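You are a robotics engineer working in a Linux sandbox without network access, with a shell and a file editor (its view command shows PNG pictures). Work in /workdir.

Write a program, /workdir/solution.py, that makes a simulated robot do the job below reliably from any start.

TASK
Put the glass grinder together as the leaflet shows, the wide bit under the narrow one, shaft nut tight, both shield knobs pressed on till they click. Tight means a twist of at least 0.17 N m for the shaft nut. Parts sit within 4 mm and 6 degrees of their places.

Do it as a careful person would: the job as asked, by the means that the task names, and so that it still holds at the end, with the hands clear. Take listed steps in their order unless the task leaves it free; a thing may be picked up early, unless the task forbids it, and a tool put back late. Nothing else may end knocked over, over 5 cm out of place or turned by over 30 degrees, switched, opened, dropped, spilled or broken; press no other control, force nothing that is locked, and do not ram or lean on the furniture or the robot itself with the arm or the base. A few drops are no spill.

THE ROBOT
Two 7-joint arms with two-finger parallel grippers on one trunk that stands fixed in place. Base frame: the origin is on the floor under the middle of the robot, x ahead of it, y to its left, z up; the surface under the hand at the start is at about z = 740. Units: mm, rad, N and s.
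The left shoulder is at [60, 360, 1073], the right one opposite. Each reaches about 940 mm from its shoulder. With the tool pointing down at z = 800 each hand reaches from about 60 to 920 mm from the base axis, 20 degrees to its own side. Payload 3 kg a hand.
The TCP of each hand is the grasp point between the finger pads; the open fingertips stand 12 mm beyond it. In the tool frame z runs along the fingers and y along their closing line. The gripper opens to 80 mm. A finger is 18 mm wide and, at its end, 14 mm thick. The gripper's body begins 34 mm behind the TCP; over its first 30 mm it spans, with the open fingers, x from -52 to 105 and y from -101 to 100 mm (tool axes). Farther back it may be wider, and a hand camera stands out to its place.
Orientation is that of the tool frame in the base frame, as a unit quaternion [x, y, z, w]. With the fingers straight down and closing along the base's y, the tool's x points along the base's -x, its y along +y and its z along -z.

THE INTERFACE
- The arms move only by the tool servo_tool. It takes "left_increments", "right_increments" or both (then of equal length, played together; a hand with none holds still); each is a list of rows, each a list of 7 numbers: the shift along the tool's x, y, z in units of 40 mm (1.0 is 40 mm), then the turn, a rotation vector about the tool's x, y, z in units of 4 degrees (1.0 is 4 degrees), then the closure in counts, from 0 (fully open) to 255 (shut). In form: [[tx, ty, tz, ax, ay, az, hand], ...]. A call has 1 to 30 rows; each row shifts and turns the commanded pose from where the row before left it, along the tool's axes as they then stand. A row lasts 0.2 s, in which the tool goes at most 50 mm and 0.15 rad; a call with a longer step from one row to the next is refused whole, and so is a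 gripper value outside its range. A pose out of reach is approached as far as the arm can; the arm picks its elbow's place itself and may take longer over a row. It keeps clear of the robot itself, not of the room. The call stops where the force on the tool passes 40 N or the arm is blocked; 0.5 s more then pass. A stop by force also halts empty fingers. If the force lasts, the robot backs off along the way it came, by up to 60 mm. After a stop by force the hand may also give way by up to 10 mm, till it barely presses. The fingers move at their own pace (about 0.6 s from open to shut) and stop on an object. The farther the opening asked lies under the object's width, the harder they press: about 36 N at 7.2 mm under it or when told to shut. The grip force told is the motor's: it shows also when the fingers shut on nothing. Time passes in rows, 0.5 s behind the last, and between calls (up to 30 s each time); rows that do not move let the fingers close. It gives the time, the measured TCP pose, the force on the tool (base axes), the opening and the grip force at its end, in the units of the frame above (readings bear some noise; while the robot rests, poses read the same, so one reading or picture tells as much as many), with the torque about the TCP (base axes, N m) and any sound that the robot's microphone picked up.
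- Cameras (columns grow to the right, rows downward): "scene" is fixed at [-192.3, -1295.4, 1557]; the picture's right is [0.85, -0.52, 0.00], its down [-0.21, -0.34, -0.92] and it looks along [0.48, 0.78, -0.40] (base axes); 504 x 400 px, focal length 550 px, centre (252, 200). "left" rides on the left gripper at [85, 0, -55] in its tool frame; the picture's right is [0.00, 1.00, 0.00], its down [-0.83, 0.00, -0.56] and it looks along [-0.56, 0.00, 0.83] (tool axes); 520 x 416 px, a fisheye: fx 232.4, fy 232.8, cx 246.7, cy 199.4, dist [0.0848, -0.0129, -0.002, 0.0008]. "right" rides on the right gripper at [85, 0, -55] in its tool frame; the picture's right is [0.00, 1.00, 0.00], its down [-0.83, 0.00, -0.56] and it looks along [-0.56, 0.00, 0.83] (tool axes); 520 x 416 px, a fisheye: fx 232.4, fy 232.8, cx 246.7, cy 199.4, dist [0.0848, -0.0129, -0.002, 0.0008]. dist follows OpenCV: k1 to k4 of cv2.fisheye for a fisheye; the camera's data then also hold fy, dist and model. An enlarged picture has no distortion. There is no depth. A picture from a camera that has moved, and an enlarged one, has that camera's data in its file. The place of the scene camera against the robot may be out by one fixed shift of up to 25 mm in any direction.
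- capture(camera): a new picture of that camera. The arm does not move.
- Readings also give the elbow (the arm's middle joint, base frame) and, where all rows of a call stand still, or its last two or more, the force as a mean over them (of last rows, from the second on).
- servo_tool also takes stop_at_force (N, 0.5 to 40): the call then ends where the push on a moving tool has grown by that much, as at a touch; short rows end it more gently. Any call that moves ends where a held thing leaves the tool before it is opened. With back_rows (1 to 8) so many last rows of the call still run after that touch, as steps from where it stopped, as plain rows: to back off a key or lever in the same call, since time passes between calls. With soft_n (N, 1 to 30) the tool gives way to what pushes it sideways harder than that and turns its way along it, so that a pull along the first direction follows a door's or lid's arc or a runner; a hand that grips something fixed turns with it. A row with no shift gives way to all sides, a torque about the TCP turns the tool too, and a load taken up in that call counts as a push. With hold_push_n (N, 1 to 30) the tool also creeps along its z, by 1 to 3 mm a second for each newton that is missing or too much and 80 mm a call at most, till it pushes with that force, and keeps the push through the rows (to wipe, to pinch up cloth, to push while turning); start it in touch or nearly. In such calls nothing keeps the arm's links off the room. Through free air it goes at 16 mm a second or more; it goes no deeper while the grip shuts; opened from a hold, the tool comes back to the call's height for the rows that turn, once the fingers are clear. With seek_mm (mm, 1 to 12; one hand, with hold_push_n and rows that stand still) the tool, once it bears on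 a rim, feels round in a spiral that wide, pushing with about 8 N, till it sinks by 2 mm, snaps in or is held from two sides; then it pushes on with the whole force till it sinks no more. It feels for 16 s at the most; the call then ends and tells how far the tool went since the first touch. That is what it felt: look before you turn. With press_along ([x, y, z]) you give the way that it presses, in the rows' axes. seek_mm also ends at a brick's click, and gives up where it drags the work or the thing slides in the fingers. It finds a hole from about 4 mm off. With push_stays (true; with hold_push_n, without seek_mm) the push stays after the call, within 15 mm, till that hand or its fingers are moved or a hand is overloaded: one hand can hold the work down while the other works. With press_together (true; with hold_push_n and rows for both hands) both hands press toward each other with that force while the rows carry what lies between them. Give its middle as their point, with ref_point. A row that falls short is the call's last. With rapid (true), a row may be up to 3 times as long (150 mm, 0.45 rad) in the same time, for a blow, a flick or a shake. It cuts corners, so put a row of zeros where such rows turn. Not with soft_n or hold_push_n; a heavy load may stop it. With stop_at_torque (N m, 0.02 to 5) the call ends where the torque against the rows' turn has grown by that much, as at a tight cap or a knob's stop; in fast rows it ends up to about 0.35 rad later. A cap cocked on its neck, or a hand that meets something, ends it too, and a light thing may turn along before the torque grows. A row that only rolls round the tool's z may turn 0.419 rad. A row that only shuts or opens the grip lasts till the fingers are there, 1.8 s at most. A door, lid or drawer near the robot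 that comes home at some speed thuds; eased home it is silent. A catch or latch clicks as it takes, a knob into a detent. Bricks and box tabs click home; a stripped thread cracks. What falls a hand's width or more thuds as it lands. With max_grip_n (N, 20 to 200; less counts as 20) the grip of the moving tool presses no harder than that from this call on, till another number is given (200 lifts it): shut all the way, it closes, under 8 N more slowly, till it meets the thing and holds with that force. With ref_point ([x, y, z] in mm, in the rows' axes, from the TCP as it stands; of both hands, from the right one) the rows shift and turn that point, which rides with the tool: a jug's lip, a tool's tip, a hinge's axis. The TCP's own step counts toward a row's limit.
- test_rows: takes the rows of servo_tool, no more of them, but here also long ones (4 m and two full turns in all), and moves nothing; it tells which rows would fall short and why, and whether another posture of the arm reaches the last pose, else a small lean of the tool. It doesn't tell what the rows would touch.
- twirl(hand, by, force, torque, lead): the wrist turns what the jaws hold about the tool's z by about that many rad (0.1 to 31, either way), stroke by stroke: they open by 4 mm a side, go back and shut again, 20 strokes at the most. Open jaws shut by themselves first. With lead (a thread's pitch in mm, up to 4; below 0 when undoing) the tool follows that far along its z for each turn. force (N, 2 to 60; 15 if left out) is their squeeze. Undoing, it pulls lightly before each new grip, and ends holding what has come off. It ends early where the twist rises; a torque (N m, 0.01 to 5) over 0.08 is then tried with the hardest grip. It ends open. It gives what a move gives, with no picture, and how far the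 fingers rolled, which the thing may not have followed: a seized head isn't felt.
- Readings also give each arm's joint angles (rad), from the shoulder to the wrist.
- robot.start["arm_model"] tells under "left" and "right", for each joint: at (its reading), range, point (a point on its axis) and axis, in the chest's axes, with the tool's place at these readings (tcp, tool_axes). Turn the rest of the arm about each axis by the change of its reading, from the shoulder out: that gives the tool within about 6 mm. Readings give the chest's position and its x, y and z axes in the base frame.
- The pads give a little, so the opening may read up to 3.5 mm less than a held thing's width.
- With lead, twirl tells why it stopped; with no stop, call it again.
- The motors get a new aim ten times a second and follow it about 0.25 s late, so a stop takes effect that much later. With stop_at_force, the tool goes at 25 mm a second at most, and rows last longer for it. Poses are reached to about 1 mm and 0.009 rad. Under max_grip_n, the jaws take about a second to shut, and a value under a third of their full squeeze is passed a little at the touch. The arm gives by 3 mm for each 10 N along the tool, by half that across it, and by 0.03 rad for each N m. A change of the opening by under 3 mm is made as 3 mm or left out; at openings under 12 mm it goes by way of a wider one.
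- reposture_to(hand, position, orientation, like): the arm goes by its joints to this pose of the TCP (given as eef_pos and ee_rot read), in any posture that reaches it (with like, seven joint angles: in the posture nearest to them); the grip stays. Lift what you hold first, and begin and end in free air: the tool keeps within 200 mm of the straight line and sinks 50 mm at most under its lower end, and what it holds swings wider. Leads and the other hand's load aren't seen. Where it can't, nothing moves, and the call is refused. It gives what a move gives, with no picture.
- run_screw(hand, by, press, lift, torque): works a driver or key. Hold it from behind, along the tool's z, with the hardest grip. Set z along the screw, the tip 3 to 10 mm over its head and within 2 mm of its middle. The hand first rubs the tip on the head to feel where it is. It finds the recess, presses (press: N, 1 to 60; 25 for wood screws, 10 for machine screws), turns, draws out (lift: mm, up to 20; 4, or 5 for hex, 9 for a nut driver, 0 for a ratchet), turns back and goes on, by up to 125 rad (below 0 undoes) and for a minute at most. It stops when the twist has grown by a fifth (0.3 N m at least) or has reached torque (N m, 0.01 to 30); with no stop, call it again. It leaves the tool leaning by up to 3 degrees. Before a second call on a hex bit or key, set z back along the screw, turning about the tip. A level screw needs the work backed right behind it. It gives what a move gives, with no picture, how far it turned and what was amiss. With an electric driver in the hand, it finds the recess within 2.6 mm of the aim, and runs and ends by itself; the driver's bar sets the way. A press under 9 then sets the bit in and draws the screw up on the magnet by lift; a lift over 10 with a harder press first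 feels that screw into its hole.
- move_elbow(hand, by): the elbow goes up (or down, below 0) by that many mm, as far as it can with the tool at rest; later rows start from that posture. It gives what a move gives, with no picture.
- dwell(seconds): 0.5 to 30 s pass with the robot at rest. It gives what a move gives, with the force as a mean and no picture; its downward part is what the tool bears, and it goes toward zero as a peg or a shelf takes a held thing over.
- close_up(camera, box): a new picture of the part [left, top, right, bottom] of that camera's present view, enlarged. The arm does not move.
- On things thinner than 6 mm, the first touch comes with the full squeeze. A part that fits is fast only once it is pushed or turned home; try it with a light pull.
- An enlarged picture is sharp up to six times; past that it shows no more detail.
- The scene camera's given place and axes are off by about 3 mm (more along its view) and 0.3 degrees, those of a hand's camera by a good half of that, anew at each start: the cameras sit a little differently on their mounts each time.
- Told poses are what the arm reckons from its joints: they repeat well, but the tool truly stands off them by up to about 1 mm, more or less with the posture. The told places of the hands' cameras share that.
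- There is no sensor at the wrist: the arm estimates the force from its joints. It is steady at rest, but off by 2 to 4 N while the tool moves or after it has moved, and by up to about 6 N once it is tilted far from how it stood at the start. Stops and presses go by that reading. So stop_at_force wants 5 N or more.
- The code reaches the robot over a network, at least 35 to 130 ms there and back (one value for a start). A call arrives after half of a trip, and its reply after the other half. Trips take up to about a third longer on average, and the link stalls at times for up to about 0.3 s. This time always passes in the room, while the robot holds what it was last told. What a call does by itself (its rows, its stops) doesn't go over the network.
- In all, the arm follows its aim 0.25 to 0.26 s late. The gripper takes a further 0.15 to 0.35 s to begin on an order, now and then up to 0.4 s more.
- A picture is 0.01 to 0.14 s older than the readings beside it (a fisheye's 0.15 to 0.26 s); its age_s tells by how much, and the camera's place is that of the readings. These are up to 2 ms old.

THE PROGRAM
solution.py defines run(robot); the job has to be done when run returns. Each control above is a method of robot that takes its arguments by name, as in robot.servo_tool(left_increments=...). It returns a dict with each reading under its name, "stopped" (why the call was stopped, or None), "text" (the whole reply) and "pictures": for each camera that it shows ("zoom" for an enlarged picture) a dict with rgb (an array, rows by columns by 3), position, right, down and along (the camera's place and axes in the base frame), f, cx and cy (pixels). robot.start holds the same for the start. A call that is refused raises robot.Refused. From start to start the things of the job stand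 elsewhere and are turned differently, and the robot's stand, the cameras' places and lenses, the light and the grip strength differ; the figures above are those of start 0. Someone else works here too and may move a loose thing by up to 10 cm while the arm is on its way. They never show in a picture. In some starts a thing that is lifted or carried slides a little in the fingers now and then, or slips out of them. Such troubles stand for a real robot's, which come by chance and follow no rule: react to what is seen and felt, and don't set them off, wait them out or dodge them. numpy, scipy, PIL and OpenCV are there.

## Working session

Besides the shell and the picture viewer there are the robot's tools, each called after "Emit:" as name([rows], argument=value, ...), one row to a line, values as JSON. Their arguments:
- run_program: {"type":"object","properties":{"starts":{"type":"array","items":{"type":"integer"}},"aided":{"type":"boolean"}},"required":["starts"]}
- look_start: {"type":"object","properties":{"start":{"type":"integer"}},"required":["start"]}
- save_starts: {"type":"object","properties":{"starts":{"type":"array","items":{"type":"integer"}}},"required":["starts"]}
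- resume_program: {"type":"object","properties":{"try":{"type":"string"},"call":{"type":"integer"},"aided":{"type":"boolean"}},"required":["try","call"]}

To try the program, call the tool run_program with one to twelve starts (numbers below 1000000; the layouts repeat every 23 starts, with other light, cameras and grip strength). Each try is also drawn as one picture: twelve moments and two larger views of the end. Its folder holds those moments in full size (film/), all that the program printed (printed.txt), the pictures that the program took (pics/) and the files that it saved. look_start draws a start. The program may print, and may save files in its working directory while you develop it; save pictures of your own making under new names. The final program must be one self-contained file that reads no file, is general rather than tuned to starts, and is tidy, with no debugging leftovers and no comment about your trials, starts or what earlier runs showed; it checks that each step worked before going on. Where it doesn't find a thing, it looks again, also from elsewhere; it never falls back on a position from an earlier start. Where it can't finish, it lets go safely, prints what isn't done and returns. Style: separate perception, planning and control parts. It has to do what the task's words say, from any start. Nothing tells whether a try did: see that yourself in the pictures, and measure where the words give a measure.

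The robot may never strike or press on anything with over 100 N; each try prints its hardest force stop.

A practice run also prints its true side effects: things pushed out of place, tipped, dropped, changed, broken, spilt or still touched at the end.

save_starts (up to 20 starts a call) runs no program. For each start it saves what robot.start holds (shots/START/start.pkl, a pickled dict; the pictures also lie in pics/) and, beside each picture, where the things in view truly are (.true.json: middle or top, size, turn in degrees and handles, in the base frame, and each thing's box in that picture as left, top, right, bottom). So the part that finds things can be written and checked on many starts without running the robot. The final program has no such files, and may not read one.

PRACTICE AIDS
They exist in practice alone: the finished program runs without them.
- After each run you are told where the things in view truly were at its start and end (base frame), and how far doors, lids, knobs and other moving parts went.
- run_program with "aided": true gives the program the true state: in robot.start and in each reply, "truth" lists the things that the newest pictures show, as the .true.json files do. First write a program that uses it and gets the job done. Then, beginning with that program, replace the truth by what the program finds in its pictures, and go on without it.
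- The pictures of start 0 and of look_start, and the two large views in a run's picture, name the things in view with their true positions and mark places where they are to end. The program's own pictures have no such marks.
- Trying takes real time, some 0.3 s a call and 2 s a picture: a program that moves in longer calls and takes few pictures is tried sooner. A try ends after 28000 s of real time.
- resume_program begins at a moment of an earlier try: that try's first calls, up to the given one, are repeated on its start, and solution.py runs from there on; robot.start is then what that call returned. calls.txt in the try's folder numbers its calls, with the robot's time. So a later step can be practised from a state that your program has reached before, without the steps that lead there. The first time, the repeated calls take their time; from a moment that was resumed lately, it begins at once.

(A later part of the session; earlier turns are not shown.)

```bash
cd /workdir && cat src/vision.py
```

```text
from parts import *

# ======================================================================
# PERCEPTION: pictures, and fitting known shapes to them
# ======================================================================

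NOMINAL_MOUNT = shift(85, 0, -55) @ turn(Y, -34.25) @ turn(Z, 90)
TABLE_TINT = np.array([1.0, 0.685, 0.54])
# Ranges of hue (degrees) and saturation after white balance.
COLOURS = {"table": (13, 25, 0.29, 0.64), "red": (-20, 11.5, 0.6, 2), "orange": (11.5, 27, 0.63, 2),
           "yellow": (29, 65, 0.65, 2), "brass": (22, 58, 0.64, 2), "wood": (24.5, 48, 0.36, 0.8),
           "blue": (202, 255, 0.3, 2), "teal": (140, 202, 0.25, 2), "grey": (-99, 400, -1, 0.28)}
LEVELS = np.arange(256, dtype=np.float32)
PLAY_DOWN_SHADE = np.eye(3) - 0.4 / 3


def ramp(values, middle, width):
    return np.clip((values - middle) / width + 0.5, 0, 1)


def sample(image, pixels):
    """An image's values at an array of (column, row) points."""
    flat = pixels.reshape(len(pixels), -1, 2).astype(np.float32)
    return cv2.remap(image, flat, None, cv2.INTER_LINEAR).reshape(pixels.shape[:-1] + image.shape[2:])


def tones(rgb):
    """A picture in log channels, with brightness played down against colour."""
    return cv2.transform(cv2.LUT(rgb, np.log(LEVELS + 20)), PLAY_DOWN_SHADE)


def gradients(image):
    return cv2.Scharr(image, -1, 1, 0, scale=1 / 32), cv2.Scharr(image, -1, 0, 1, scale=1 / 32)


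class Camera:
    """A hand's camera: its lens, its place on the tool and its white balance."""

    def __init__(self, picture):
        self.matrix = np.array([[picture["f"], 0, picture["cx"]], [0, picture["fy"], picture["cy"]], [0, 0, 1]])
        self.distortion = np.array(picture["dist"], float)
        self.size = np.array(picture["rgb"].shape[1::-1])
        self.mount = NOMINAL_MOUNT.copy()
        self.gain = np.ones(3)

    def boxes(self, tool, points):
        """Square parts of the fisheye picture that show the points between them; its last rows show the palm."""
        local = carry(inverse(tool @ self.mount), points)
        flat = local[:, :2] / np.maximum(local[:, 2:], 1.0)
        pixels = cv2.fisheye.distortPoints(flat[None], self.matrix, self.distortion)[0]
        free = self.size[0], min(self.size[1], self.matrix[1, 2] + 0.72 * self.matrix[1, 1])
        low, high = np.clip([pixels.min(0) - 15, pixels.max(0) + 15], 0, free)
        half = np.clip(max(high - low) / 2, 54, 150)
        ticks = [(a + half, b - half) if b - a > 2 * half + 60 else ((a + b) / 2,) for a, b in zip(low, high)]
        middles = np.clip(list(itertools.product(*ticks)), half, np.subtract(free, half))
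        return [[int(value) for value in (*(middle - half), *(middle + half))] for middle in middles]

    def balance(self, views):
        """Sets the white balance by the table top."""
        pixels = np.vstack([view.rgb[::8, ::8].reshape(-1, 3) for view in views]).astype(np.float32)
        hue, saturation, _ = cv2.cvtColor(pixels[None], cv2.COLOR_RGB2HSV)[0].T
        table = pixels[(hue < 26) & (saturation > 0.3) & (saturation < 0.7)]
        gain = TABLE_TINT / np.median(table / table[:, :1], axis=0)
        self.gain = gain / gain.max()


class View:
    """An enlarged picture, with the pose and the opening of the hand that took it."""

    def __init__(self, picture, position, opening, camera):
        axes = Rotation.from_matrix(np.stack([picture["right"], picture["down"], picture["along"]], 1)).as_matrix()
        self.tool = frame(axes @ NOMINAL_MOUNT[:3, :3].T, position)
        self.opening, self.gripper = opening, hand_shape(round(opening))
        self.camera, self.rgb = camera, np.ascontiguousarray(picture["rgb"], np.uint8)
        self.focal, self.middle = picture["f"], np.array([picture["cx"], picture["cy"]]) - 0.5
        self.size = np.array(self.rgb.shape[1::-1])

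    @property
    def hand(self):
        return self.gripper, self.tool

    @property
    def pose(self):
        return self.tool @ self.camera.mount

    @property
    def eye(self):
        return self.pose[:3, 3]

    def project(self, points):
        local = carry(inverse(self.pose), points)
        return local[..., :2] / np.maximum(local[..., 2:], 1.0) * self.focal + self.middle

    def shows(self, pixels, border=4):
        return (np.minimum(pixels, self.size - 1 - pixels) > border).all(-1)

    def scale(self, point):
        """Pixels to the millimetre at a point."""
        return self.focal / max(carry(inverse(self.pose), point)[2], 1.0)

    @functools.lru_cache(5)
    def slopes(self):
        """Gradients of the tones along the columns and along the rows."""
        return gradients(cv2.GaussianBlur(tones(self.rgb), (0, 0), 0.9))

    @functools.lru_cache(5)
    def mask(self, colour):
        """How much each pixel has the named colour, from 0 to 1."""
        image = cv2.transform(cv2.GaussianBlur(self.rgb, (0, 0), 0.7), np.diag(self.camera.gain))
        hue, saturation, value = cv2.split(cv2.cvtColor(image, cv2.COLOR_RGB2HSV_FULL))
        hues, depths = (LEVELS * 360 / 256 + 40) % 360 - 40, LEVELS / 255
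        lights = LEVELS / float(np.median(value[::8, ::8]) + 5)
        if colour == "black":
            dim = cv2.LUT(value, ramp(-lights, -0.95, 0.3)) * cv2.LUT(saturation, ramp(-depths, -0.3, 0.1))
            return np.maximum(cv2.LUT(value, ramp(-lights, -0.3, 0.15)), dim)
        if colour == "white":
            return cv2.LUT(value, ramp(lights, 0.85, 0.3)) * cv2.LUT(saturation, ramp(-depths, -0.22, 0.08))
        low, high, pale, deep = COLOURS[colour]
        return (cv2.LUT(hue, ramp(hues, low, 3) * ramp(-hues, -high, 3)) * cv2.LUT(value, ramp(depths, 0.07, 0.06))
                * cv2.LUT(saturation, ramp(depths, pale, 0.08) * ramp(-depths, -deep, 0.08)))

    def uncovered(self, pieces):
        """A mask of the pixels that show neither the fingers nor any of some convex pieces, given by their corners."""
        mask = np.ones(self.rgb.shape[:2], np.float32)
        pieces = np.vstack([carry(self.tool, self.gripper.pieces[:6]), *pieces])
        ahead = (carry(inverse(self.pose), pieces)[..., 2] > 10).all(1)
        for corners in np.clip(self.project(pieces[ahead]), -4000, 4000).round().astype(np.int32):
            cv2.fillConvexPoly(mask, cv2.convexHull(corners), 0.0)
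        return mask

    def in_the_way(self, blockers, centre, radius):
        """Those of the bodies, and the hand itself, that may hide a ball."""
        way, found = self.eye - centre, [self.hand]
        for shape, pose in blockers:
            offset = carry(pose, shape.centre) - centre
            if length(offset - way * min(max(offset @ way / (way @ way), 0), 1)) < shape.radius + radius and not shape.is_clear:
                found.append((shape, pose))
        return found

    def unhidden(self, points, blockers):
        free, eye = self.shows(self.project(points)), self.eye
        for shape, pose in blockers:
            own = inverse(pose)
            free[free] = ~shape.hides(carry(own, points[free]), carry(own, eye), 1.0)
        return free

    def outline(self, shape, pose, blockers, most):
        """A body's edges as seen here: points, outward ways, weights, which are contours; and the share in sight."""
        edges = shape.edges[self.shows(self.project(carry(pose, shape.edges[:, :3])))]
        some = edges[::math.ceil(len(edges) / (2.5 * most)) | 1]
        points, outward, weights, contour = shape.outline(some, carry(inverse(pose), self.eye))
        points, outward = carry(pose, points), outward @ pose[:3, :3].T
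        free = self.unhidden(points, blockers)
        share = weights[free].sum() / (weights.sum() + 1e-9) * len(edges) / len(shape.edges)
        return points[free], outward[free], weights[free], contour[free], share

    def normals(self, points, outward):
        """Where edges lie in the picture, their outward normals there, and how these shift as the edges move."""
        pose = self.pose
        local, out = (points - pose[:3, 3]) @ pose[:3, :3], outward @ pose[:3, :3]
        normals = unit(out[:, :2])
        flat = local[:, :2] / local[:, 2:]
        pull = np.column_stack([normals, -(normals * flat).sum(1)]) * self.focal / local[:, 2:]
        return flat * self.focal + self.middle, normals, pull @ pose[:3, :3].T

    def nearest_edges(self, pixels, normals, reach):
        """For each pixel: how far along its normal the likeliest edge lies, and how much that edge stands out."""
        side = 5
        steps = np.arange(-reach - side, reach + side + 1, dtype=np.float32)
        normals, pixels = normals.astype(np.float32), pixels.astype(np.float32)
        probes = pixels[:, None] + steps[:, None] * normals[:, None]
        aside = (normals[:, ::-1] * np.float32([-2, 2]))[:, None]
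        columns, rows = (sample(slope, probes - aside) + sample(slope, probes) + sample(slope, probes + aside)
                         for slope in self.slopes())
        cosine, sine = normals[:, None, :1] / 3, normals[:, None, 1:] / 3
        across, along = (np.sqrt(np.einsum("ijk,ijk->ij", slope, slope))
                         for slope in (columns * cosine + rows * sine, rows * cosine - columns * sine))
        inner = across[:, side:-side]
        strength = inner - np.minimum(across[:, :-2 * side], across[:, 2 * side:])
        peaks = ((inner >= across[:, side - 1:-side - 1]) & (inner > across[:, side + 1:1 - side])
                 & (inner > 2 * along[:, side:-side]) & (strength > 0.008))
        merit = np.sqrt(peaks * strength) * np.exp(-0.5 * (steps[side:-side] / (0.6 * reach)) ** 2)
        index, best = np.arange(len(pixels)), merit.argmax(1)
        before, peak, after = (across[index, best + side + k] for k in (-1, 0, 1))
        offsets = steps[best + side] + np.clip(0.5 * (before - after) / (before - 2 * peak + after - 1e-9), -0.5, 0.5)
        return offsets, (strength * peaks)[index, best]

    def responses(self, colour, centre, radius, step):
        """Maps around a ball for a search in steps: edges in 8 ways, the colour's slope, their corner and scale."""
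        scale, middle = self.scale(centre), self.project(centre)
        half = 1.5 * radius * scale + 10
        left, top = np.clip(middle - half, 0, self.size - 24).astype(int)
        right, bottom = np.clip(middle + half, (left + 24, top + 24), self.size).astype(int)
        factor = min(1.0, 1.5 / (step * scale))
        image, mask = (cv2.resize(whole, None, fx=factor, fy=factor, interpolation=cv2.INTER_AREA) for whole in
                       (tones(self.rgb[top:bottom, left:right]), self.mask(colour)[top:bottom, left:right]))
        columns, rows = gradients(cv2.GaussianBlur(image, (0, 0), 0.7))
        xx, xy, yy = (np.einsum("ijk,ijk->ij", a, b) for a, b in ((columns, columns), (columns, rows), (rows, rows)))
        energy = [np.sqrt(abs(xx + yy + (xx - yy) * math.cos(k * math.pi / 4) + 2 * xy * math.sin(k * math.pi / 4)) / 2)
                  for k in range(8)]
        edges = [np.maximum(energy[k] - 1.5 * energy[(k + 4) % 8], 0) for k in range(8)]
        blur = max(0.6, 0.6 * step * scale * factor)
        edges = np.array([cv2.GaussianBlur(edge / (edge + 0.045), (0, 0), blur) for edge in edges])
        return edges, gradients(cv2.GaussianBlur(mask, (0, 0), 1.3 * blur) * 3.3 * blur), (left, top), factor


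def balanced(weights, normals):
    """Weights that sum to 1, in which the few edges that run across the rest count for more."""
    spread = normals.T @ (normals * weights[:, None]) / weights.sum() + 0.08 * np.eye(2)
    weights = weights * (normals @ np.linalg.inv(spread) * normals).sum(1)
    return weights / weights.sum()


class Tracing:
    """A body's edges as one picture should show them, kept in the body's frame while its pose is fitted."""

    def __init__(self, shape, pose, view, blockers):
        self.view, self.radius = view, shape.radius
        hiding = view.in_the_way(blockers, carry(pose, shape.centre), shape.radius)
        points, outward, self.weights, self.contour, self.share = view.outline(shape, pose, hiding, 150 + 2 * shape.radius)
        self.points, self.outward = carry(inverse(pose), points), outward @ pose[:3, :3]
        self.scale = view.scale(carry(pose, shape.centre))

    def __bool__(self):
        return len(self.points) >= 4

    def terms(self, pose, reach):
        """What the picture says about a pose: edge points, their shift per mm, their misses (mm) and weights."""
        points = carry(pose, self.points)
        pixels, normals, pull = self.view.normals(points, self.outward @ pose[:3, :3].T)
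        span = max(2, round(reach * self.scale))
        offsets, strength = self.view.nearest_edges(pixels, normals, span)
        # The samples of one picture share their errors, so together they count for a few only.
        worth = min(1.0, (8 + self.radius / 4) / self.weights.sum()) / (0.1 + 0.25 / self.scale) ** 2
        weights = worth * self.weights * strength / (strength + 0.025) / (1 + (offsets / (0.35 * span)) ** 2)
        return points, pull / self.scale, offsets / self.scale, weights


def belief(shifts, turns, axes=np.eye(3), pivot=(0, 0, 0)):
    """The information matrix of a pose that is known to so many mm and degrees along the given axes.

    The shifts are those of a pivot, which is given from the body's middle.
    """
    basis = np.kron(np.eye(2), axes)
    basis[3:, :3] = np.cross(np.eye(3), pivot) @ axes
    return basis @ np.diag(1 / np.array([*shifts, *np.radians(turns)]) ** 2) @ basis.T


FREE = belief((15, 15, 15), (20, 20, 20))
LEVEL = belief((15, 15, 0.7), (0.1, 0.1, 20))


def deviation(pose, reference, centre):
    turned = cv2.Rodrigues(pose[:3, :3] @ reference[:3, :3].T)[0][:, 0]
    return np.hstack([carry(pose, centre) - carry(reference, centre), turned])


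def fit(shape, start, views, blockers, trust, reaches, riders=()):
    """Moves a body from a first guess till its edges meet those in the pictures; reaches are in mm.

    Riders are further bodies, with their poses in the first one's frame, that move with it.
    """
    pose, traced, group = start, None, [(shape, SAME), *riders]
    for reach in reaches:
        if traced is None or gap(pose, traced)[0] > 2.5 or gap(pose, traced)[1] > 1.5:
            traced, bodies = pose, [(member, pose @ own) for member, own in group]
            tracings = [(Tracing(*body, view, [*blockers, *bodies[:k], *bodies[k + 1:]]), group[k][1])
                        for view in views for k, body in enumerate(bodies)]
        centre = carry(pose, shape.centre)
        normal, right = trust.copy(), -trust @ deviation(pose, start, shape.centre)
        for tracing, own in tracings:
            if tracing:
                points, pull, misses, weights = tracing.terms(pose @ own, reach)
                rows = np.hstack([pull, cross(points - centre, pull)])
                normal += rows.T @ (rows * weights[:, None])
                right += rows.T @ (weights * misses)
        pose = nudged(pose, np.linalg.solve(normal, right), centre)
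    return pose


def agreement(kind, pose, views, blockers, enough=0.35):
    """How well the pictures bear out a pose, from 0 to 1, by its edges and by its colour ending at them.

    It is less where the share of the edges that is in sight is not enough.
    """
    met, coloured, seen, rim = 0.0, 0.0, 0.0, 0.0
    for view in views:
        tracing = Tracing(kind.shape, pose, view, blockers)
        if not tracing:
            continue
        pixels, normals, _ = view.normals(carry(pose, tracing.points), tracing.outward @ pose[:3, :3].T)
        slack = 0.6 + 0.3 * tracing.scale
        offsets, strength = view.nearest_edges(pixels, normals, max(2, round(2 * slack)))
        weights = tracing.share * balanced(tracing.weights, normals)
        met += weights @ (ramp(strength, 0.018, 0.02) * np.exp(-0.5 * (offsets / slack) ** 2))
        inside, outside = (sample(view.mask(kind.colour), pixels + side * normals * (tracing.scale + 1)) for side in SIDES)
        coloured += (weights * tracing.contour) @ (inside * (1 - 0.7 * outside))
        seen, rim = seen + tracing.share, rim + weights @ tracing.contour
    colour = (coloured / (rim + 1e-9) + 0.01) / (kind.coloured + 0.01)
    return met / max(seen, enough * len(views)) * (0.3 + 0.7 * min(1.0, colour))


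def scan(kind, poses, offsets, views, blockers, step):
    """A coarse score for each of the poses at each of its offsets, all in one row."""
    scores, seen = [np.zeros(len(own)) for own in offsets], np.zeros(len(poses))
    centre, reach = carry(poses[0], kind.shape.centre), max(np.sqrt(dot(own, own).max()) for own in offsets)
    for view in views:
        edges, slopes, corner, factor = view.responses(kind.colour, centre, kind.shape.radius + reach, step)
        height, width = edges.shape[1:]
        hiding = view.in_the_way(blockers, centre, kind.shape.radius)
        inward = inverse(view.pose)
        focal, (left, top) = np.float32(view.focal * factor), np.float32((view.middle + 0.5 - corner) * factor)
        for k, pose in enumerate(poses):
            points, outward, weights, contour, share = view.outline(kind.shape, pose, hiding, 50 + kind.shape.radius / 2)
            if len(points) < 4:
                continue
            normals = view.normals(points, outward)[1].astype(np.float32)
            ways = np.round(np.arctan2(normals[:, 1], normals[:, 0]) * 8 / math.pi).astype(np.int32) % 8
            moves = (inward[:3, :3] @ offsets[k].T).astype(np.float32)[:, :, None]
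            x, y, z = carry(inward, points).T.astype(np.float32)[:, None] + moves
            cell = (np.clip(y / z * focal + top, 0, height - 1).astype(np.int32) * width
                    + np.clip(x / z * focal + left, 0, width - 1).astype(np.int32))
            fall = np.clip(-slopes[0].take(cell) * normals[:, 0] - slopes[1].take(cell) * normals[:, 1], -0.3, 1.0)
            weights = balanced(weights, normals).astype(np.float32)
            scores[k] += share * (edges.take(cell + ways * height * width) @ weights + 0.7 * fall @ (weights * contour))
            seen[k] += share
    return np.hstack([own / max(share, 0.35 * len(views)) for own, share in zip(scores, seen)])


def patch(radius, step, *axes):
    """Offsets that fill a disc or a ball spanned by the axes."""
    ticks = np.arange(-math.ceil(radius / step), math.ceil(radius / step) + 1) * step
    grid = np.array(list(itertools.product(ticks, repeat=len(axes))))
    return grid[np.linalg.norm(grid, axis=1) <= radius + step / 2] @ np.array(axes)


def search(kind, poses, offsets, views, blockers, step, trust, tries):
    """The best of the poses and offsets, fitted to the pictures, and its agreement; offsets may be a list with each pose's own."""
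    offsets = offsets if isinstance(offsets, list) else [offsets] * len(poses)
    scores, ends = scan(kind, poses, offsets, views, blockers, step), np.cumsum([len(own) for own in offsets])
    tried, best = [], (0.0, poses[0])
    for number in np.argsort(-scores)[:70 * tries]:
        k = np.searchsorted(ends, number, "right")
        guess = moved(poses[k], offsets[k][number - ends[k]])
        apart = [kind.gap(guess, other) for other in tried]
        if any(distance < 2.2 * step and math.radians(angle) * kind.shape.radius < 3 * step for distance, angle in apart):
            continue
        if len(tried) == tries or (tried and scores[number] < 0.7 * scores.max()):
            break
        tried.append(guess)
        pose = fit(kind.shape, guess, views, blockers, trust, np.geomspace(1.5 * step, 0.7, 6))
        best = max(best, (agreement(kind, pose, views, blockers), pose), key=lambda found: found[0])
    return best[1], best[0]


def camera_shift(view):
    """How far a camera sits off its place on the tool, going by where its picture shows the pads."""
    blocks, edges = pads_shapes(view.opening)
    trust = belief((4, 4, 4), (0.05, 0.05, 0.05), view.tool[:3, :3], view.eye - carry(view.tool, blocks.centre))
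    view.gripper = edges
    rough, _ = search(Kind("pads", blocks, "black"), [view.tool], patch(8, 0.7, X, Y, Z), [view], [], 0.7, trust, 6)
    seen = fit(edges, rough, [view], [], trust, (1.0, 0.7, 0.5, 0.5))
    return carry(inverse(seen), view.eye) - view.camera.mount[:3, 3]
```

```bash
cd /workdir && cat src/survey.py
```

```text
from vision import *

# ======================================================================
# PERCEPTION: what stands where on the table
# ======================================================================

SURE, LIKELY, DOUBTFUL, UNLIKELY = 0.6, 0.42, 0.3, 0.25
MAP_CORNER, MAP_CELL, MAP_SIZE = np.array([200.0, -700.0]), 2.0, (520, 880)


def map_cells(x, y):
    """Where in the height map some places are."""
    row, column = (np.floor((values - low) / MAP_CELL).astype(np.int32) for values, low in zip((x, y), MAP_CORNER))
    return row * MAP_SIZE[1] + column


@functools.lru_cache(60)
def relief(shape, *numbers):
    """The window of the height map that a body covers, and its heights there; the numbers are its pose."""
    pose = np.reshape(numbers, (4, 4))
    middle, half = shape.extent(pose)[:, :2]
    window = tuple(map(slice, *(np.clip((middle + side * half - MAP_CORNER) // MAP_CELL + (side > 0), 0, MAP_SIZE).astype(int)
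                                for side in SIDES)))
    cells = (np.moveaxis(np.mgrid[window], 0, -1) + 0.5) * MAP_CELL + MAP_CORNER
    return window, np.array([shape.tops(pose, np.pad(row, ((0, 0), (0, 1)))) for row in cells], np.float32).reshape(cells.shape[:2])


def height_map(bodies):
    heights = np.zeros(MAP_SIZE, np.float32)
    for shape, pose in bodies:
        window, tops = relief(shape, *pose.ravel())
        heights[window] = np.maximum(heights[window], tops)
    return heights


class Scene:
    """The things found so far, the fixed obstacles, and the part of the table top that things may stand on."""

    def __init__(self):
        self.things, self.fixtures = [], []
        self.low, self.high = np.array([240.0, -560.0]), np.array([1200.0, 1000.0])

    def add(self, kind, pose):
        self.things.append(Thing(kind, pose))
        return self.things[-1]

    def of_kind(self, kind):
        return [thing for thing in self.things if thing.kind is kind]

    def bodies(self, *left_out):
        return [thing.body for thing in self.things if thing not in left_out]

    def floors(self, points, *left_out):
        """The height of the top on which something would lie at each point."""
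        heights = np.full(len(points), TABLE)
        for thing in self.things:
            if thing.kind.bears and thing not in left_out:
                low, high = thing.kind.shape.boxes[0]
                x, y = (points[:, :2] - thing.pose[:2, 3]).dot(thing.pose[:2, :2]).T
                over = (x > low[0]) & (x < high[0]) & (y > low[1]) & (y < high[1])
                heights[over] = np.maximum(heights[over], carry(thing.pose, (0, 0, high[2]))[2])
        return heights

    def cells(self, step):
        ticks = [np.arange(low, high, step) for low, high in zip(self.low, self.high)]
        return np.stack([*np.meshgrid(*ticks, indexing="ij"), np.full([len(t) for t in ticks], TABLE)], -1)

    def pieces(self, floors):
        """The corners of the convex pieces of all things, but for the bases of some that serve as floors."""
        return [carry(thing.pose, thing.kind.shape.pieces[thing in floors:]) for thing in self.things]


def best_of(findings):
    """Of some poses, each with its agreement, the one that agrees best."""
    return max(findings, key=lambda found: found[1])


def votes(points, colour, views, pieces):
    """For each of a sheet of points: the share of the pictures with a free sight of it that show the colour there."""
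    coloured, seen = np.zeros((2, *points.shape[:2]), np.float32)
    points = points.astype(np.float32)
    for view in views:
        free = view.uncovered(pieces)
        x, y, depth = cv2.split(cv2.transform(points, inverse(view.pose)[:3]))
        zoom = np.float32(view.focal) / np.maximum(depth, 1)
        columns, rows = x * zoom + np.float32(view.middle[0]), y * zoom + np.float32(view.middle[1])
        coloured += cv2.remap(view.mask(colour) * free, columns, rows, cv2.INTER_LINEAR)
        seen += cv2.remap(free, columns, rows, cv2.INTER_LINEAR)
    return coloured / (seen + 0.5)


def find_walls(scene, views):
    """Bounds the table by where its colour ends, and stands walls at its far and left edges."""
    cells = scene.cells(8.0)
    top = votes(cells, "table", views, []) > 0.4
    for axis in (0, 1):
        ticks = np.moveaxis(cells[..., axis], axis, 0)[:, 0][top.sum(1 - axis) >= 12]
        scene.high[axis] = ticks.max()
    stand_walls(scene)


def stand_walls(scene):
    far, left = scene.high
    for xs, ys, zs in (((far, far + 200), (-1500, left + 200), (0, 2500)), ((-500, far), (left, left + 200), (0, 2500)),
                       ((240, far), (-1500, left), (TABLE - 200, TABLE))):
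        scene.fixtures.append((Shape(400).box(xs, ys, zs, weight=0), SAME))


def find_leaflet(scene, views):
    """The pose of the leaflet, which stands facing the robot, and how well the pictures agree."""
    found = [(None, 0.0)]
    for spot in likely_spots(scene, LEAFLET, views, 130, ())[:3]:
        near = [view for view in views if view.shows(view.project(spot + ring(12) * 170)).any()]
        poses = [LEAFLET.resting(turn(Z, yaw) @ LEAFLET.lies[0], *spot[:2], TABLE + 4.5) for yaw in range(-12, 13, 2)]
        found.append(search(LEAFLET, poses, patch(130, 6, X, Y), near, [], 6, belief((15, 15, 2), (0.1, 0.5, 5)), 4))
    return best_of(found)


def leaflet_stand(leaflet):
    """A body that fills the room under the leaflet."""
    stand = Shape(20)
    for height in range(50, 251, 50):
        stand.box((0.58 * height + 6, 200), (-170, 170), (0, height), weight=0)
    return stand, flat_pose(*leaflet.pose[:2, 3], TABLE, heading(leaflet.pose[:3, 1]) - 90)


def likely_spots(scene, kind, views, rise, floors):
    """Where the colour of a thing gathers in about its size, rise above the table or a floor; the likeliest first."""
    size = min(kind.shape.radius / 3, np.sort(np.ptp(kind.shape.bounds, axis=0))[1] / 2)
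    step = min(10.0, max(3.5, size / 3))
    cells = scene.cells(step)
    others = [thing for thing in scene.things if thing not in floors]
    cells[..., 2] = scene.floors(cells.reshape(-1, 3), *others).reshape(cells.shape[:2]) + rise
    shares = votes(cells, kind.colour, views, scene.pieces(floors))
    blobs = cv2.GaussianBlur(shares, (0, 0), size / step) - 0.7 * cv2.GaussianBlur(shares, (0, 0), 3 * size / step)
    reach = 2 * round(2 * size / step) + 1
    peaks = (blobs == cv2.dilate(blobs, np.ones((reach, reach)))) & (blobs > max(0.015, 0.15 * blobs.max()))
    return cells[peaks][np.argsort(-blobs[peaks])]


def best_views(views, spot, radius, blockers, count):
    """The pictures that show most of a ball, and largest."""
    probes = spot + ring(8) * radius * 0.7
    views = sorted((view for view in views if view.shows(view.project(spot))), key=lambda view: -view.scale(spot))[:8]
    merits = [view.unhidden(probes, view.in_the_way(blockers, spot, radius)).mean() ** 2 * view.scale(spot) for view in views]
    return [views[k] for k in np.argsort(merits)[::-1][:count] if merits[k] > 0.2 * max(merits)]


@functools.lru_cache(None)
def lying_turns(kind, step):
    """The ways in which a thing can rest on a level top, each at yaws so close that its rim moves by about two steps."""
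    count = 4 * math.ceil(2 * math.pi * kind.shape.radius / (2 * step) / 4)
    yaws = [turn(Z, 360 * k / count) for k in range(count)]
    return [(lie, yaws[:next((k for k in range(1, count) if kind.gap(yaws[k] @ lie, lie)[1] < 1.0), count)]) for lie in kind.lies]


def find_lying(scene, kind, spot, within, views, tilt=0.4):
    """The pose in which a thing best rests flat near a spot, and how well the pictures agree with it."""
    step = round(max(1.2 + kind.shape.radius / 35, within / 8), 1)
    floors = [TABLE]
    if kind.shape.radius < 80:
        floors = np.unique(scene.floors(spot + patch(within, within / 2, X, Y)).round())
    poses = [kind.resting(yaw @ lie, *spot[:2], floor) for lie, yaws in lying_turns(kind, step) for yaw in yaws for floor in floors]
    tilt = max(tilt, kind.wobble)
    return search(kind, poses, patch(within, step, X, Y), views, scene.bodies(), step, belief((15, 15, 1.2), (tilt, tilt, 20)), 3)


def soles(shape, lie, step):
    """A few points of a lying body's underside, from its middle; they are drawn in, so that it may graze its neighbours."""
    points = carry(lie, shape.skin - shape.centre)
    points[:, :2] -= np.clip(points[:, :2], -step, step)
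    points = points[np.argsort(points[:, 2])]
    return points[np.unique(np.round(points[:, :2] / (2 * step)), axis=0, return_index=True)[1]]


def resting_poses(scene, kind, spot, within, step):
    """The turns in which a thing can rest on what stands near a spot, flat or aslant; each with the offsets at which it does."""
    heights, offsets = np.maximum(height_map(scene.fixtures + scene.bodies()), TABLE), patch(within, step, X, Y)
    cells = map_cells(*(spot + offsets).T[:2])[:, None, None] - map_cells(*spot[:2])
    for lie, yaws in lying_turns(kind, step):
        points = soles(kind.shape, lie, step)
        swings = np.minimum(np.degrees(2 * step / (abs(points[:, :2]).max(0) + step)), 22.0)
        angles = np.array([pair for pair in itertools.product(*(swing * np.arange(-8, 9) for swing in swings)) if length(pair) < 46])
        tilts = np.array([turn(Y, pitch) @ turn(X, roll) for pitch, roll in angles])
        for yaw in yaws:
            x, y, z = np.moveaxis((yaw @ tilts)[:, :3, :3] @ points.T, 1, 0).astype(np.float32)
            rises = (heights.take(cells + map_cells(x + spot[0], y + spot[1]), mode="clip") - z).max(2)
            lowest = (rises + 0.05 * abs(angles).sum(1)).argmin(1)
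            for k in np.unique(lowest):
                yield (shift(*spot) @ yaw @ tilts[k] @ lie @ shift(*-kind.shape.centre),
                       offsets[lowest == k] + np.outer(rises[lowest == k, k] - spot[2], Z))


def find_fallen(scene, kind, spot, within, views):
    """Like find_lying, for a thing that may lie on others or lean on them."""
    step = round(1.6 + kind.shape.radius / 35 + within / 150, 1)
    spot = np.array([*spot[:2], scene.floors(spot[None])[0] + 10])
    found = list(resting_poses(scene, kind, spot, within, step))
    highest = max(150, min(own[:, 2].min() for _, own in found))
    poses, offsets = zip(*((pose, own[own[:, 2] <= highest]) for pose, own in found if own[:, 2].min() <= highest))
    return search(kind, poses, list(offsets), views, scene.bodies(), step, FREE, 8)


def find_tumbled(scene, kind, guess, views):
    """Like find_fallen, close to a first guess, whatever the thing may lean on."""
    step = round(2 + kind.shape.radius / 25, 1)
    swing = min(20.0, math.degrees(2 * step / kind.shape.radius))
    longest = np.argmax(np.ptp(kind.shape.bounds, axis=0))
    lies = sorted((yaw @ lie for lie, yaws in lying_turns(kind, 1.3 * step) for yaw in yaws),
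                  key=lambda lie: -abs(lie[:3, longest] @ guess[:3, longest]))
    tilts = [SAME] + [turn(axis, swing * k) for k in (1, 2) for axis in ring(5 * k)]
    centre = carry(guess, kind.shape.centre)
    poses = [shift(*centre) @ tilt @ lie @ shift(*-kind.shape.centre) for lie in lies[:16] for tilt in tilts]
    return search(kind, poses, patch(4 * step, step, X, Y, Z), views, scene.bodies(), step, FREE, 6)


def sunk(scene, kind, pose):
    """How deep a thing would be in the table or in another thing; less in light ones, which may have been pushed aside."""
    depths = [TABLE - carry(pose, kind.shape.corners)[:, 2].min()]
    for other in scene.things:
        depth = -clearance(kind.shape, pose, *other.body, 1.0)
        if length(carry(pose, kind.shape.centre) - other.centre) < 10 and kind.colour == other.kind.colour:
            depth = math.inf
        elif other.kind.can_be_set_down or other.kind is BOARD and kind is POST and pose[2, 2] > 0.99:
            depth = min(depth, 2.5)
        depths.append(depth - 2.5 * (other.kind in LOADS))
    return max(depths)


def plausible(scene, kind, pose, views):
    """A pose with its agreement, which is less if the thing would be sunk into something, or colourless and half hidden."""
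    score = agreement(kind, pose, views, scene.bodies(), 0.35 if kind.coloured else 0.8)
    return pose, score * ramp(-sunk(scene, kind, pose), -3.5, 3.0)


def find_alike(scene, kind, guess, views):
    """The best of the poses near a guess in which a thing fills about the same room, and how well the pictures agree."""
    size, step, turns = np.ptp(kind.shape.bounds, axis=0), 1.2 + kind.shape.radius / 80, []
    for rotation in Rotation.create_group("O").as_matrix():
        pose = guess @ kind.about_centre(frame(rotation, 0))
        if abs(abs(rotation) @ size - size).max() < 13 and all(kind.gap(pose, other)[1] > 1 for other in turns):
            turns.append(pose)
    swing = min(12.0, math.degrees(2 * step / kind.shape.radius))
    tilts = [kind.about_centre(turn(axis, swing)) for axis in (0 * X, X, Y, Z, -X, -Y, -Z)]
    found = (search(kind, [pose @ tilt for tilt in tilts], patch(5 * step, step, X, Y, Z), views, scene.bodies(), step, FREE, 2)
             for pose in turns)
    return best_of(plausible(scene, kind, pose, views) for pose, _ in found)


def find_resting(scene, kind, spot, within, views):
    """The pose in which a thing rests near a spot, flat if that fits as well; and how well the pictures agree."""
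    flat = plausible(scene, kind, find_lying(scene, kind, spot, within, views)[0], views)
    if flat[1] > SURE:
        return flat
    found = [flat, plausible(scene, kind, find_fallen(scene, kind, spot, within + 0.25 * kind.shape.radius, views)[0], views)]
    for guess, _ in found[::-1]:
        if best_of(found)[1] < SURE + 0.1:
            found.append(plausible(scene, kind, find_tumbled(scene, kind, guess, views)[0], views))
    best = best_of([*found, find_alike(scene, kind, best_of(found)[0], views)])
    return best if best[1] > flat[1] + 0.05 else flat


def refit(kind, pose, views, blockers, trust):
    """A pose fitted anew from close by, and how well the pictures agree with it."""
    pose = fit(kind.shape, pose, views, blockers, trust, (2.5, 2.0, 1.5, 1.0, 0.8, 0.7))
    return pose, agreement(kind, pose, views, blockers)


def leaning(kind, pose):
    """A standing thing at each lean that its slot allows, the least first."""
    return [pose @ turn(X, lean) for lean in sorted(range(-int(kind.wobble), int(kind.wobble) + 1), key=abs)]


def find_near(kind, pose, views, blockers, offsets):
    """The pose of a standing thing, or else a much better one at one of some offsets; and how well the pictures agree."""
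    trust = belief((2, 2, 0.7), (kind.wobble, 0.4, 3) if kind.wobble > 1 else (0.4, 0.4, 3),
                   pose[:3, :3] if kind.wobble > 1 else np.eye(3), pose[:3, 3] - carry(pose, kind.shape.centre))
    kept = refit(kind, pose, views, blockers, trust)
    other = search(kind, leaning(kind, pose), offsets, views, blockers, 1.2, trust, 3)
    return other if other[1] > kept[1] + 0.05 else kept


def find_level(kind, guess, reach, swing, views, blockers):
    """The pose of a thing that stands on the table within some mm and degrees of a guess, and how well the pictures agree."""
    step = max(1.5, reach / 22)
    guesses = [levelled(guess, TABLE) @ turn(Z, yaw) for yaw in sorted(np.arange(-swing, swing + 1, step / 1.5 + 0.5), key=abs)]
    return search(kind, guesses, patch(reach, step, X, Y), views, blockers, step, LEVEL, 3)


def fit_group(scene, members, views, start, trust):
    """The pose of a thing, fitted to pictures along with those of its riders that sit firmly."""
    base, *riders = firm = [thing for thing in members if thing.kind.wobble < 1]
    return fit(base.kind.shape, start, views, scene.bodies(*firm), trust, (3, 2.5, 2, 1.5, 1, 0.8, 0.7),
               [(thing.kind.shape, inverse(base.pose) @ thing.pose) for thing in riders])


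def refit_group(scene, members, views, start, trust):
    """Moves a thing and its riders to where pictures show them; tells how well these agree."""
    change = fit_group(scene, members, views, start, trust) @ inverse(members[0].pose)
    for thing in members:
        thing.pose = change @ thing.pose
    return max(agreement(thing.kind, thing.pose, views, scene.bodies(thing), 0.15)
               for thing in members if thing.kind.bears)


def align(scene, members, views):
    """Shifts pictures till they show a thing and its riders where these are thought to be, as the arms err by a little."""
    home = members[0].pose
    for view in views:
        seen = fit_group(scene, members, [view], home, belief((0.5, 0.5, 0.5), (0.005, 0.005, 0.005)))
        view.tool = moved(view.tool, (home - seen)[:3, 3])
    return views


def find_held(kind, hold, tool, squash, views, blockers):
    """The pose of a part between the pads, where it may have slid or swung; squash is the share left of its width.

    Pictures from the other hand tell nothing finer across the pads, and edge-on ones nothing along them.
    """
    kind = replace(kind, shape=kind.shape.squashed(hold[1, :3], squash)) if kind.is_soft else kind
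    axes, pivot = tool[:3, :3], -tool[:3, :3] @ carry(hold, kind.shape.centre)
    is_own = gap(views[0].tool, tool)[0] < 10
    is_edge_on = is_own and kind.is_slim and abs(hold[1, 0]) < 0.5
    if is_edge_on or sum(Tracing(kind.shape, tool @ hold, view, blockers).share for view in views) < 0.25:
        return refit(kind, tool @ hold, views, blockers, belief((0.02, 0.4, 0.02), (1.0, 0.01, 1.0), axes, pivot))[0]
    across, tilt = (0.4, 1.0) if is_own else (0.02, 0.01)
    kept = refit(kind, tool @ hold, views, blockers, belief((1.0, across, 0.6), (tilt, 1.5, tilt), axes, pivot))
    swing = min(8.0, math.degrees(3 / kind.shape.radius))
    guesses = [tool @ turn(Y, swing * k) @ hold for k in sorted(range(-6, 7), key=abs)]
    slid = search(kind, guesses, patch(10, 1.2, axes[:, 0], axes[:, 2]), views, blockers, 1.2,
                  belief((5, across, 5), (1.5 * tilt, 10, 1.5 * tilt), axes, pivot), 3)
    return (slid if slid[1] > kept[1] + 0.08 else kept)[0]


def find_seated(step, seat, views, blockers):
    """The pose of a part in its seat or on the way into it, and how well the pictures agree."""
    kind, in_slot = step.kind, step.kind.wobble > 1
    trust = belief((2 if in_slot else 1, 0.5, 0.5), (kind.wobble, 0.4, 0.4), seat[:3, :3], -seat[:3, :3] @ kind.shape.centre)
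    along, heights = patch(10 * in_slot, 1.2, seat[:3, 0]), np.arange(3, step.entry + 2, 1.0)[:, None, None] * Z
    home = search(kind, leaning(kind, seat), along, views, blockers, 1.2, trust, 3)
    trust = belief((1, 1, 0.7), (max(kind.wobble, 2), 2, 1), seat[:3, :3])
    proud = search(kind, leaning(kind, seat), (heights + along).reshape(-1, 3), views, blockers, 1.2, trust, 3)
    return proud if proud[1] > home[1] + 0.08 else home


def find_candidates(scene, kind, views, rise, floors=(), near=None):
    """Poses in which wide pictures may show a thing, with their agreement; the likeliest first.

    A thing without a colour of its own is looked for tile by tile, outward from a point.
    """
    doubtful, tiles = [], scene.cells(120.0).reshape(-1, 3) + (40, 40, rise)
    spots = (likely_spots(scene, kind, views, rise, floors)[:8 if kind.shape.radius < 30 else 6] if kind.coloured
             else sorted(tiles, key=lambda tile: length(tile - (tiles.mean(0) if near is None else near)))[:3 * len(views)])
    for spot in spots:
        close = best_views(views, spot, kind.shape.radius, scene.bodies(), 3)
        if close:
            found = (find_lying(scene, kind, spot, 6 + 0.4 * kind.shape.radius, close, 2.0) if kind.coloured
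                     else find_alike(scene, kind, find_fallen(scene, kind, spot, 85, close)[0], close))
            depth = sunk(scene, kind, found[0])
            if found[1] > LIKELY and depth < 7:
                yield found
            elif depth < 7 + 0.1 * kind.shape.radius:
                doubtful.append(found)
    yield from sorted(doubtful, key=lambda found: -found[1])
```

```bash
cd /workdir && cat src/job.py
```

```text
from handle import *

# ======================================================================
# CONTROL: the job, step by step
# ======================================================================

TRIES = 14
LIGHT_PUSH = 15.0
TWIST = 0.25
PITCH = 1.25
ROUGHLY, CLOSELY = belief((1, 1, 0.5), (0.05, 0.05, 0.06)), belief((0.5, 0.5, 0.4), (0.04, 0.04, 0.04))


class Job(Handler):
    """Puts the grinder together. placed holds the parts that are in or on their seats, secured the steps felt to hold."""

    def __init__(self, robot):
        super().__init__(robot)
        self.steps, self.placed, self.secured = leaflet_steps(), {}, set()
        self.slid, self.reserved, self.vetted, self.sought, self.doubted = [], [], set(), set(), set()
        self.is_housing_sure = True

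    @property
    def housing(self):
        return self.scene.of_kind(HOUSING)[0]

    @property
    def assembly(self):
        return [self.housing, *self.placed.values()]

    def seat_of(self, step):
        """Where a step's part belongs, going by the housing and by the parts that take it."""
        home = self.housing.pose
        mates = [(mate, place) for mate, place in step.mates if mate in self.placed]
        if not mates:
            return home @ step.seat
        planned = np.array([(*place, step.seat[2, 3] + step.entry) for _, place in mates])
        actual = np.array([carry(inverse(home) @ self.placed[mate].pose @ inverse(mate.seat), point)
                           for (mate, _), point in zip(mates, planned)])
        swing = heading(actual[-1] - actual[0]) - heading(planned[-1] - planned[0])
        return home @ shift(*actual.mean(0)[:2]) @ turn(Z, swing) @ shift(*-planned.mean(0)[:2]) @ step.seat

    def above(self, step, height):
        return moved(self.seat_of(step), Z * height)

    def offset(self, step, pose):
        """How far a pose of a step's part is beside its seat, and above it."""
        way = carry(pose, step.kind.shape.centre) - carry(self.seat_of(step), step.kind.shape.centre)
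        return length(way[:2]), way[2]

    def misfit(self, message):
        """A mishap that casts doubt on where the housing stands."""
        self.is_housing_sure = False
        return Mishap(message)

    def refit_mates(self, step, views):
        """Measures how the parts that take a step's part stand within the play of their own seats."""
        for mate in {mate for mate, _ in step.mates if mate in self.placed}:
            thing, lean = self.placed[mate], 1.0 if mate.kind is POST else 0.05
            trust = belief((0.4, 0.4, 0.1), (lean, lean, 0.3), pivot=-thing.kind.shape.centre)
            pose, score = refit(thing.kind, thing.pose, views, self.scene.bodies(thing), trust)
            thing.pose = pose if score > DOUBTFUL else thing.pose

    def route_for(self, step, thing, bodies=None):
        """The route of a thing to a step's seat, or to a free spot if there is no step."""
        bodies = bodies or self.obstacles(thing)
        spot = find_free_spot(self.arms, Space(bodies + self.reserved))
        return plan_route(self.arms, thing, step, step and self.above(step, step.short), Space(bodies), spot, self.shunned)

    def slidable(self):
        """The groups of things that can be slid aside: the assembly, and each holder with what stands on it."""
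        groups = [self.assembly]
        for holder in self.scene.of_kind(BOARD) + self.scene.of_kind(RACK):
            groups.append([holder] + [thing for thing in self.scene.things if holder.carries(thing)])
        return groups

    def loose(self, kind):
        return [thing for thing in self.scene.of_kind(kind) if thing not in self.placed.values()]

    def held(self):
        return next((arm.load for arm in self.arms if arm.load), None)

    def advance(self, thing, route):
        """Does the next leg of a route."""
        if route.drag:
            self.drag(thing, route.pick, route.drag)
        elif route.pick.arm.load is None:
            self.fetch(thing, route.pick)
        elif route.rest:
            self.vetted.add(self.set_down(route.pick.arm, route.rest))
        else:
            self.hand_over(route.give, route.take)

    def set_aside(self, thing):
        """Moves a small thing, held or not, to a free place."""
        while thing in self.scene.things:
            route = self.route_for(None, thing)
            if route is None:
                raise Mishap(f"no hand can move the {thing.kind.name}")
            self.advance(thing, route)

    def make_room(self, thing):
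        """Slides a large neighbour away from a thing that no hand can get at."""
        stuck = [kind for kind, home in self.slid if length(home - self.scene.of_kind(kind)[0].centre) < 5]
        plan = plan_room(self.arms, thing, [group for group in self.slidable() if stuck.count(group[0].kind) < 2], self.scene)
        if plan is None:
            self.forget(thing, may_stand=True)
            raise Mishap(f"no hand can get at the {thing.kind.name}")
        group, way, in_the_way = plan
        self.reserved += displaced(group, 0) + displaced(group, way)
        for other in in_the_way:
            self.set_aside(other)
        self.slid.append((group[0].kind, group[0].centre))
        self.slide(group, way)

    def bring_out(self, thing):
        """Gets a hemmed-in thing within the hands' reach."""
        if not self.held() and self.route_for(None, thing) is None:
            self.make_room(thing)
        if thing.kind.can_be_set_down:
            self.set_aside(thing)
        for arm in self.arms:
            if arm.load:
                self.put_down(arm)

    def slide_back(self):
        """Undoes the last slide that made room."""
        kind, home = self.slid[-1]
        for group in self.slidable():
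            if group[0].kind is kind and length(home - group[0].centre) > 8:
                self.slide(group, (home - group[0].centre) * (1, 1, 0))
        self.slid.pop()
        self.reserved = self.reserved if self.slid else []

    def first_stranded(self):
        """The first small part that no hand could bring to its seat when its turn comes, or None."""
        seats = {}
        for step in self.steps:
            for thing in [thing for thing in self.loose(step.kind) if thing not in seats and step not in self.placed][:1]:
                if thing.kind.can_be_set_down and thing not in self.vetted:
                    bodies = [(other.kind.shape, seats.get(other, other.pose)) for other in self.scene.things if other is not thing]
                    if self.route_for(step, thing, self.scene.fixtures + bodies) is None:
                        return thing
                    self.vetted.add(thing)
                seats[thing] = self.seat_of(step)
        return None

    def seek(self, kind):
        """Looks for a missing thing, unless that has just been in vain."""
        if kind not in self.sought:
            self.sought.add(kind)
            self.look_for(kind)
            self.sought.remove(kind)

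    def clear_the_way(self):
        """Finds what is missing, and brings out what the growing assembly would shut in."""
        for kind in LOOSE_KINDS:
            if len(self.scene.of_kind(kind)) < LOOSE_KINDS.count(kind):
                self.seek(kind)
        while thing := self.held() or self.first_stranded():
            self.bring_out(thing)
        while self.slid:
            self.slide_back()
        return True

    def take_up(self, step):
        """Gets a step's part into a hand that can seat it; returns the stance in which it can."""
        for _ in range(12):
            things = [self.held()] if self.held() else self.loose(step.kind) or [self.look_for(step.kind)]
            routes = [(route, thing) for thing in things if thing.kind is step.kind and (route := self.route_for(step, thing))]
            route, thing = min(routes, key=lambda pair: pair[0].cost, default=(None, things[0]))
            if route is None:
                self.bring_out(thing)
            elif route.place and route.pick.arm.load:
                return route.place
            else:
                self.advance(thing, route)
        raise Mishap(f"the {step.name} does not come to lie as needed")

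    def line_up(self, stance, step):
        """Brings a hand's load right over its seat, going by sight."""
        arm, shape, space = stance.arm, step.kind.shape, Space(self.obstacles())

        def load_and_seat():
            return np.vstack([carry(pose, shape.corners) for pose in (self.above(step, step.entry - 10), arm.load.pose)])

        def measure(views=None):
            if self.check_hold(arm, views):
                raise Mishap(f"the {step.name} has slid in the fingers")

        arm.hold = inverse(stance.tool) @ self.above(step, step.short)
        height = next(height for height in itertools.count(step.entry + 30, 10)
                      if space.room(shape, self.above(step, height), 10) >= 10)
        self.go(arm, withdrawn(arm, arm.bearing(self.seat_of(step)), Z * height))
        wide = arm.views(carry(self.housing.pose, HOUSING.shape.corners))
        score = refit_group(self.scene, self.assembly, wide, levelled(self.housing.pose, TABLE), ROUGHLY)
        if score < UNLIKELY and step not in self.doubted:
            self.doubted.add(step)
            raise self.misfit("the housing is not where it was")
        measure()
        if step.kind.is_slim and (views := self.side_views(arm, load_and_seat())):
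            measure(align(self.scene, self.assembly, views))
        arm.slide(withdrawn(arm, arm.bearing(self.seat_of(step)), Z * height))
        if arm.feel(arm.bearing(self.above(step, step.entry + 5)), TOUCH, 5.0):
            raise self.misfit(f"the {step.name} met something on its way down")
        close = arm.views(load_and_seat())
        measure(close)
        refit_group(self.scene, self.assembly, wide + close, self.housing.pose, CLOSELY)
        self.refit_mates(step, wide + close)
        arm.aim(arm.bearing(self.above(step, step.entry + 2.5)))

    def insert(self, arm, step, short):
        """Lets the load down till it is short mm above its seat; where it catches, feels for the way and pushes."""
        if step.push > LIGHT_PUSH:
            arm.set_opening(0)
        clicks, near = self.link.clicks, 5 if step.clicks else 3
        left = self.lower(arm, self.above(step, short))
        for _ in range(5):
            if left < near:
                break
            arm.press(step.push, [arm.pose] * 2, seek_mm=3)
            before, left = left, self.offset(step, arm.load.pose)[1] - short
            if before - left < 1.5:
                break
        if left < near and (self.link.clicks == clicks if step.clicks else left > 1.2):
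            arm.press(step.push, [arm.pose] * 10)
        if step.clicks and self.link.clicks > clicks:
            self.secured.add(step)

    def screw_down(self, arm, step):
        """Starts the load on its thread and turns it till it is tight."""
        thing = arm.load
        if self.offset(step, thing.pose)[1] > step.entry and self.lower(arm, self.above(step, step.entry - 4)) > 5:
            arm.press(step.push, [arm.pose] * 2, seek_mm=3)
        arm.load = None
        self.placed[step] = thing
        for _ in range(5):
            stopped = arm.act("twirl", hand=arm.name, by=31, force=15, torque=TWIST, lead=PITCH)["stopped"]
            if "rose to the torque" in str(stopped):
                self.secured.add(step)
                break
        thing.pose = self.seat_of(step)

    def drive(self, arm, step, short):
        """Puts the load, which is lined up, into its seat and lets it go."""
        thing = arm.load
        if step.screwed:
            self.screw_down(arm, step)
        else:
            self.insert(arm, step, short)
            if self.offset(step, thing.pose)[1] > step.entry - 2.5:
                raise self.misfit(f"the {step.name} does not go into its seat")
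        self.placed[step] = thing
        self.let_go(arm)
        self.inspect(step, arm.views(carry(thing.pose, thing.kind.shape.corners)))

    def drive_on(self, step):
        """Takes a new hold of a part that stands proud of its seat, and drives it on."""
        thing = self.placed[step]
        stance = plan_regrip(self.arms, step, self.seat_of(step), Space(self.obstacles(thing)))
        if stance is None:
            raise Mishap(f"no hand can get at the {step.name}")
        height = self.offset(step, thing.pose)[1]
        thing.pose = self.above(step, height)
        stance.tool = moved(stance.tool, Z * height)
        hold = inverse(stance.tool) @ thing.pose
        self.take_hold(thing, stance)
        stance.arm.hold = hold
        del self.placed[step]
        self.drive(stance.arm, step, 0.0)

    def is_at_seat(self, step, thing, views, least):
        """Do pictures show a step's part at its seat? If so they set its pose, and whether it counts as placed."""
        align(self.scene, [part for part in self.assembly if part is not thing], views)
        pose, score = find_seated(step, self.seat_of(step), views, self.scene.bodies(thing))
        if score < least:
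            return False
        beside, height = self.offset(step, pose)
        self.placed[step], thing.pose = thing, pose
        if beside > 3.2:
            del self.placed[step]
        elif height < 2.5:
            thing.pose = moved(pose, -Z * height) if step.kind.wobble > 1 else self.seat_of(step)
        return True

    def seat_views(self, step, count, views, *left_out):
        """Pictures of a seat and of the way into it, from so many other sides than some earlier ones."""
        centre = carry(self.above(step, step.entry / 3), step.kind.shape.centre)
        eyes = [view.eye for view in views] + edge_on(self.seat_of(step), centre) * step.kind.is_slim
        return self.look_at(centre, 12 + step.entry / 2 + step.kind.shape.radius, count, *left_out, earlier=eyes)

    def inspect(self, step, views):
        """Measures how a placed part sits in its seat; it is lost if it is not there at all."""
        thing = self.placed[step]
        for count in (1, 2):
            with contextlib.suppress(Mishap):
                views = views[-2:] + self.seat_views(step, count, views, thing)
            if self.is_at_seat(step, thing, views, LIKELY if count == 1 else DOUBTFUL):
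                return
        self.forget(thing, may_stand=True)
        raise Mishap(f"the {step.name} is not in its seat")

    def look_in_seat(self, step):
        """Looks whether a part that went missing over its seat has come to rest in it."""
        thing = Thing(step.kind, self.seat_of(step))
        is_near = length((self.lost[step.kind] - thing.centre)[:2]) < 15
        if is_near and self.is_at_seat(step, thing, self.seat_views(step, 2, []), LIKELY):
            self.recall(thing)

    def is_done(self, step):
        return (step in self.placed and self.offset(step, self.placed[step].pose)[1] < 1
                and (step in self.secured or not (step.screwed or step.clicks)))

    def forget(self, thing, may_stand=False):
        super().forget(thing, may_stand)
        self.placed = {step: part for step, part in self.placed.items() if part in self.scene.things}
        self.secured &= set(self.placed)

    def recover(self):
        """Draws the hands up from whatever they have met."""
        for arm in self.arms:
            if arm.pose[2, 3] < 1020:
                with contextlib.suppress(Mishap):
                    arm.servo(straight(arm.pose, withdrawn(arm, arm.pose, Z * 40), 5.0), stop_at_force=30)

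    def attempt(self, step):
        """Works on a step; tells whether it is done."""
        if not self.is_housing_sure:
            self.is_housing_sure = True
            self.measure_housing(self.assembly)
        if step.kind in self.lost and step not in self.placed:
            self.look_in_seat(step)
        for kind in list(self.lost):
            self.seek(kind)
        if self.is_done(step):
            while self.slid:
                self.slide_back()
            return True
        if step in self.placed:
            self.drive_on(step)
        else:
            stance = self.take_up(step)
            self.line_up(stance, step)
            self.drive(stance.arm, step, step.short)
        return False

    def persist(self, name, work):
        """Does some work till it tells that it is done, over again after mishaps; tells whether it got done."""
        self.shunned, self.sought = [], set()
        for _ in range(TRIES):
            try:
                if work():
                    return True
            except Exception as mishap:
                print(f"{name}: {mishap}")
                self.recover()
        return False

    def do(self, step):
        return self.persist(step.name, lambda: self.attempt(step)) or self.is_done(step)

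    def put_down(self, arm):
        """Leaves a hand's load on a free part of the table."""
        thing, spot = arm.load, find_free_spot(self.arms, Space(self.obstacles()))
        tool = moved(arm.pose, spot - thing.centre)
        corners = np.vstack([carry(tool @ arm.hold, thing.kind.shape.corners), carry(tool, hand_shape(80).corners)])
        tool = moved(tool, Z * (TABLE - corners[:, 2].min()))
        self.go(arm, moved(tool, Z * 40))
        arm.feel(moved(tool, -Z * 3), TOUCH, 3.0)
        self.let_go(arm)
        self.forget(thing, may_stand=True)

    def leave(self):
        """Empties the hands and draws them clear."""
        for arm in self.arms:
            if arm.load:
                self.put_down(arm)
        for arm in self.arms:
            self.park(arm)
        return True

    def assemble(self):
        """Does the steps in their order as far as it can; returns those that are not done."""
        if self.persist("survey", self.survey):
            self.persist("clearing the way", self.clear_the_way)
            for step in self.steps:
                if not self.do(step) and step not in self.placed:
                    break
        self.persist("leaving", self.leave)
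        return [step for step in self.steps if not self.is_done(step)]


def run(robot):
    undone = Job(robot).assemble()
    print("Not done: " + ", ".join(step.name for step in undone) if undone else "The grinder is put together.")
```

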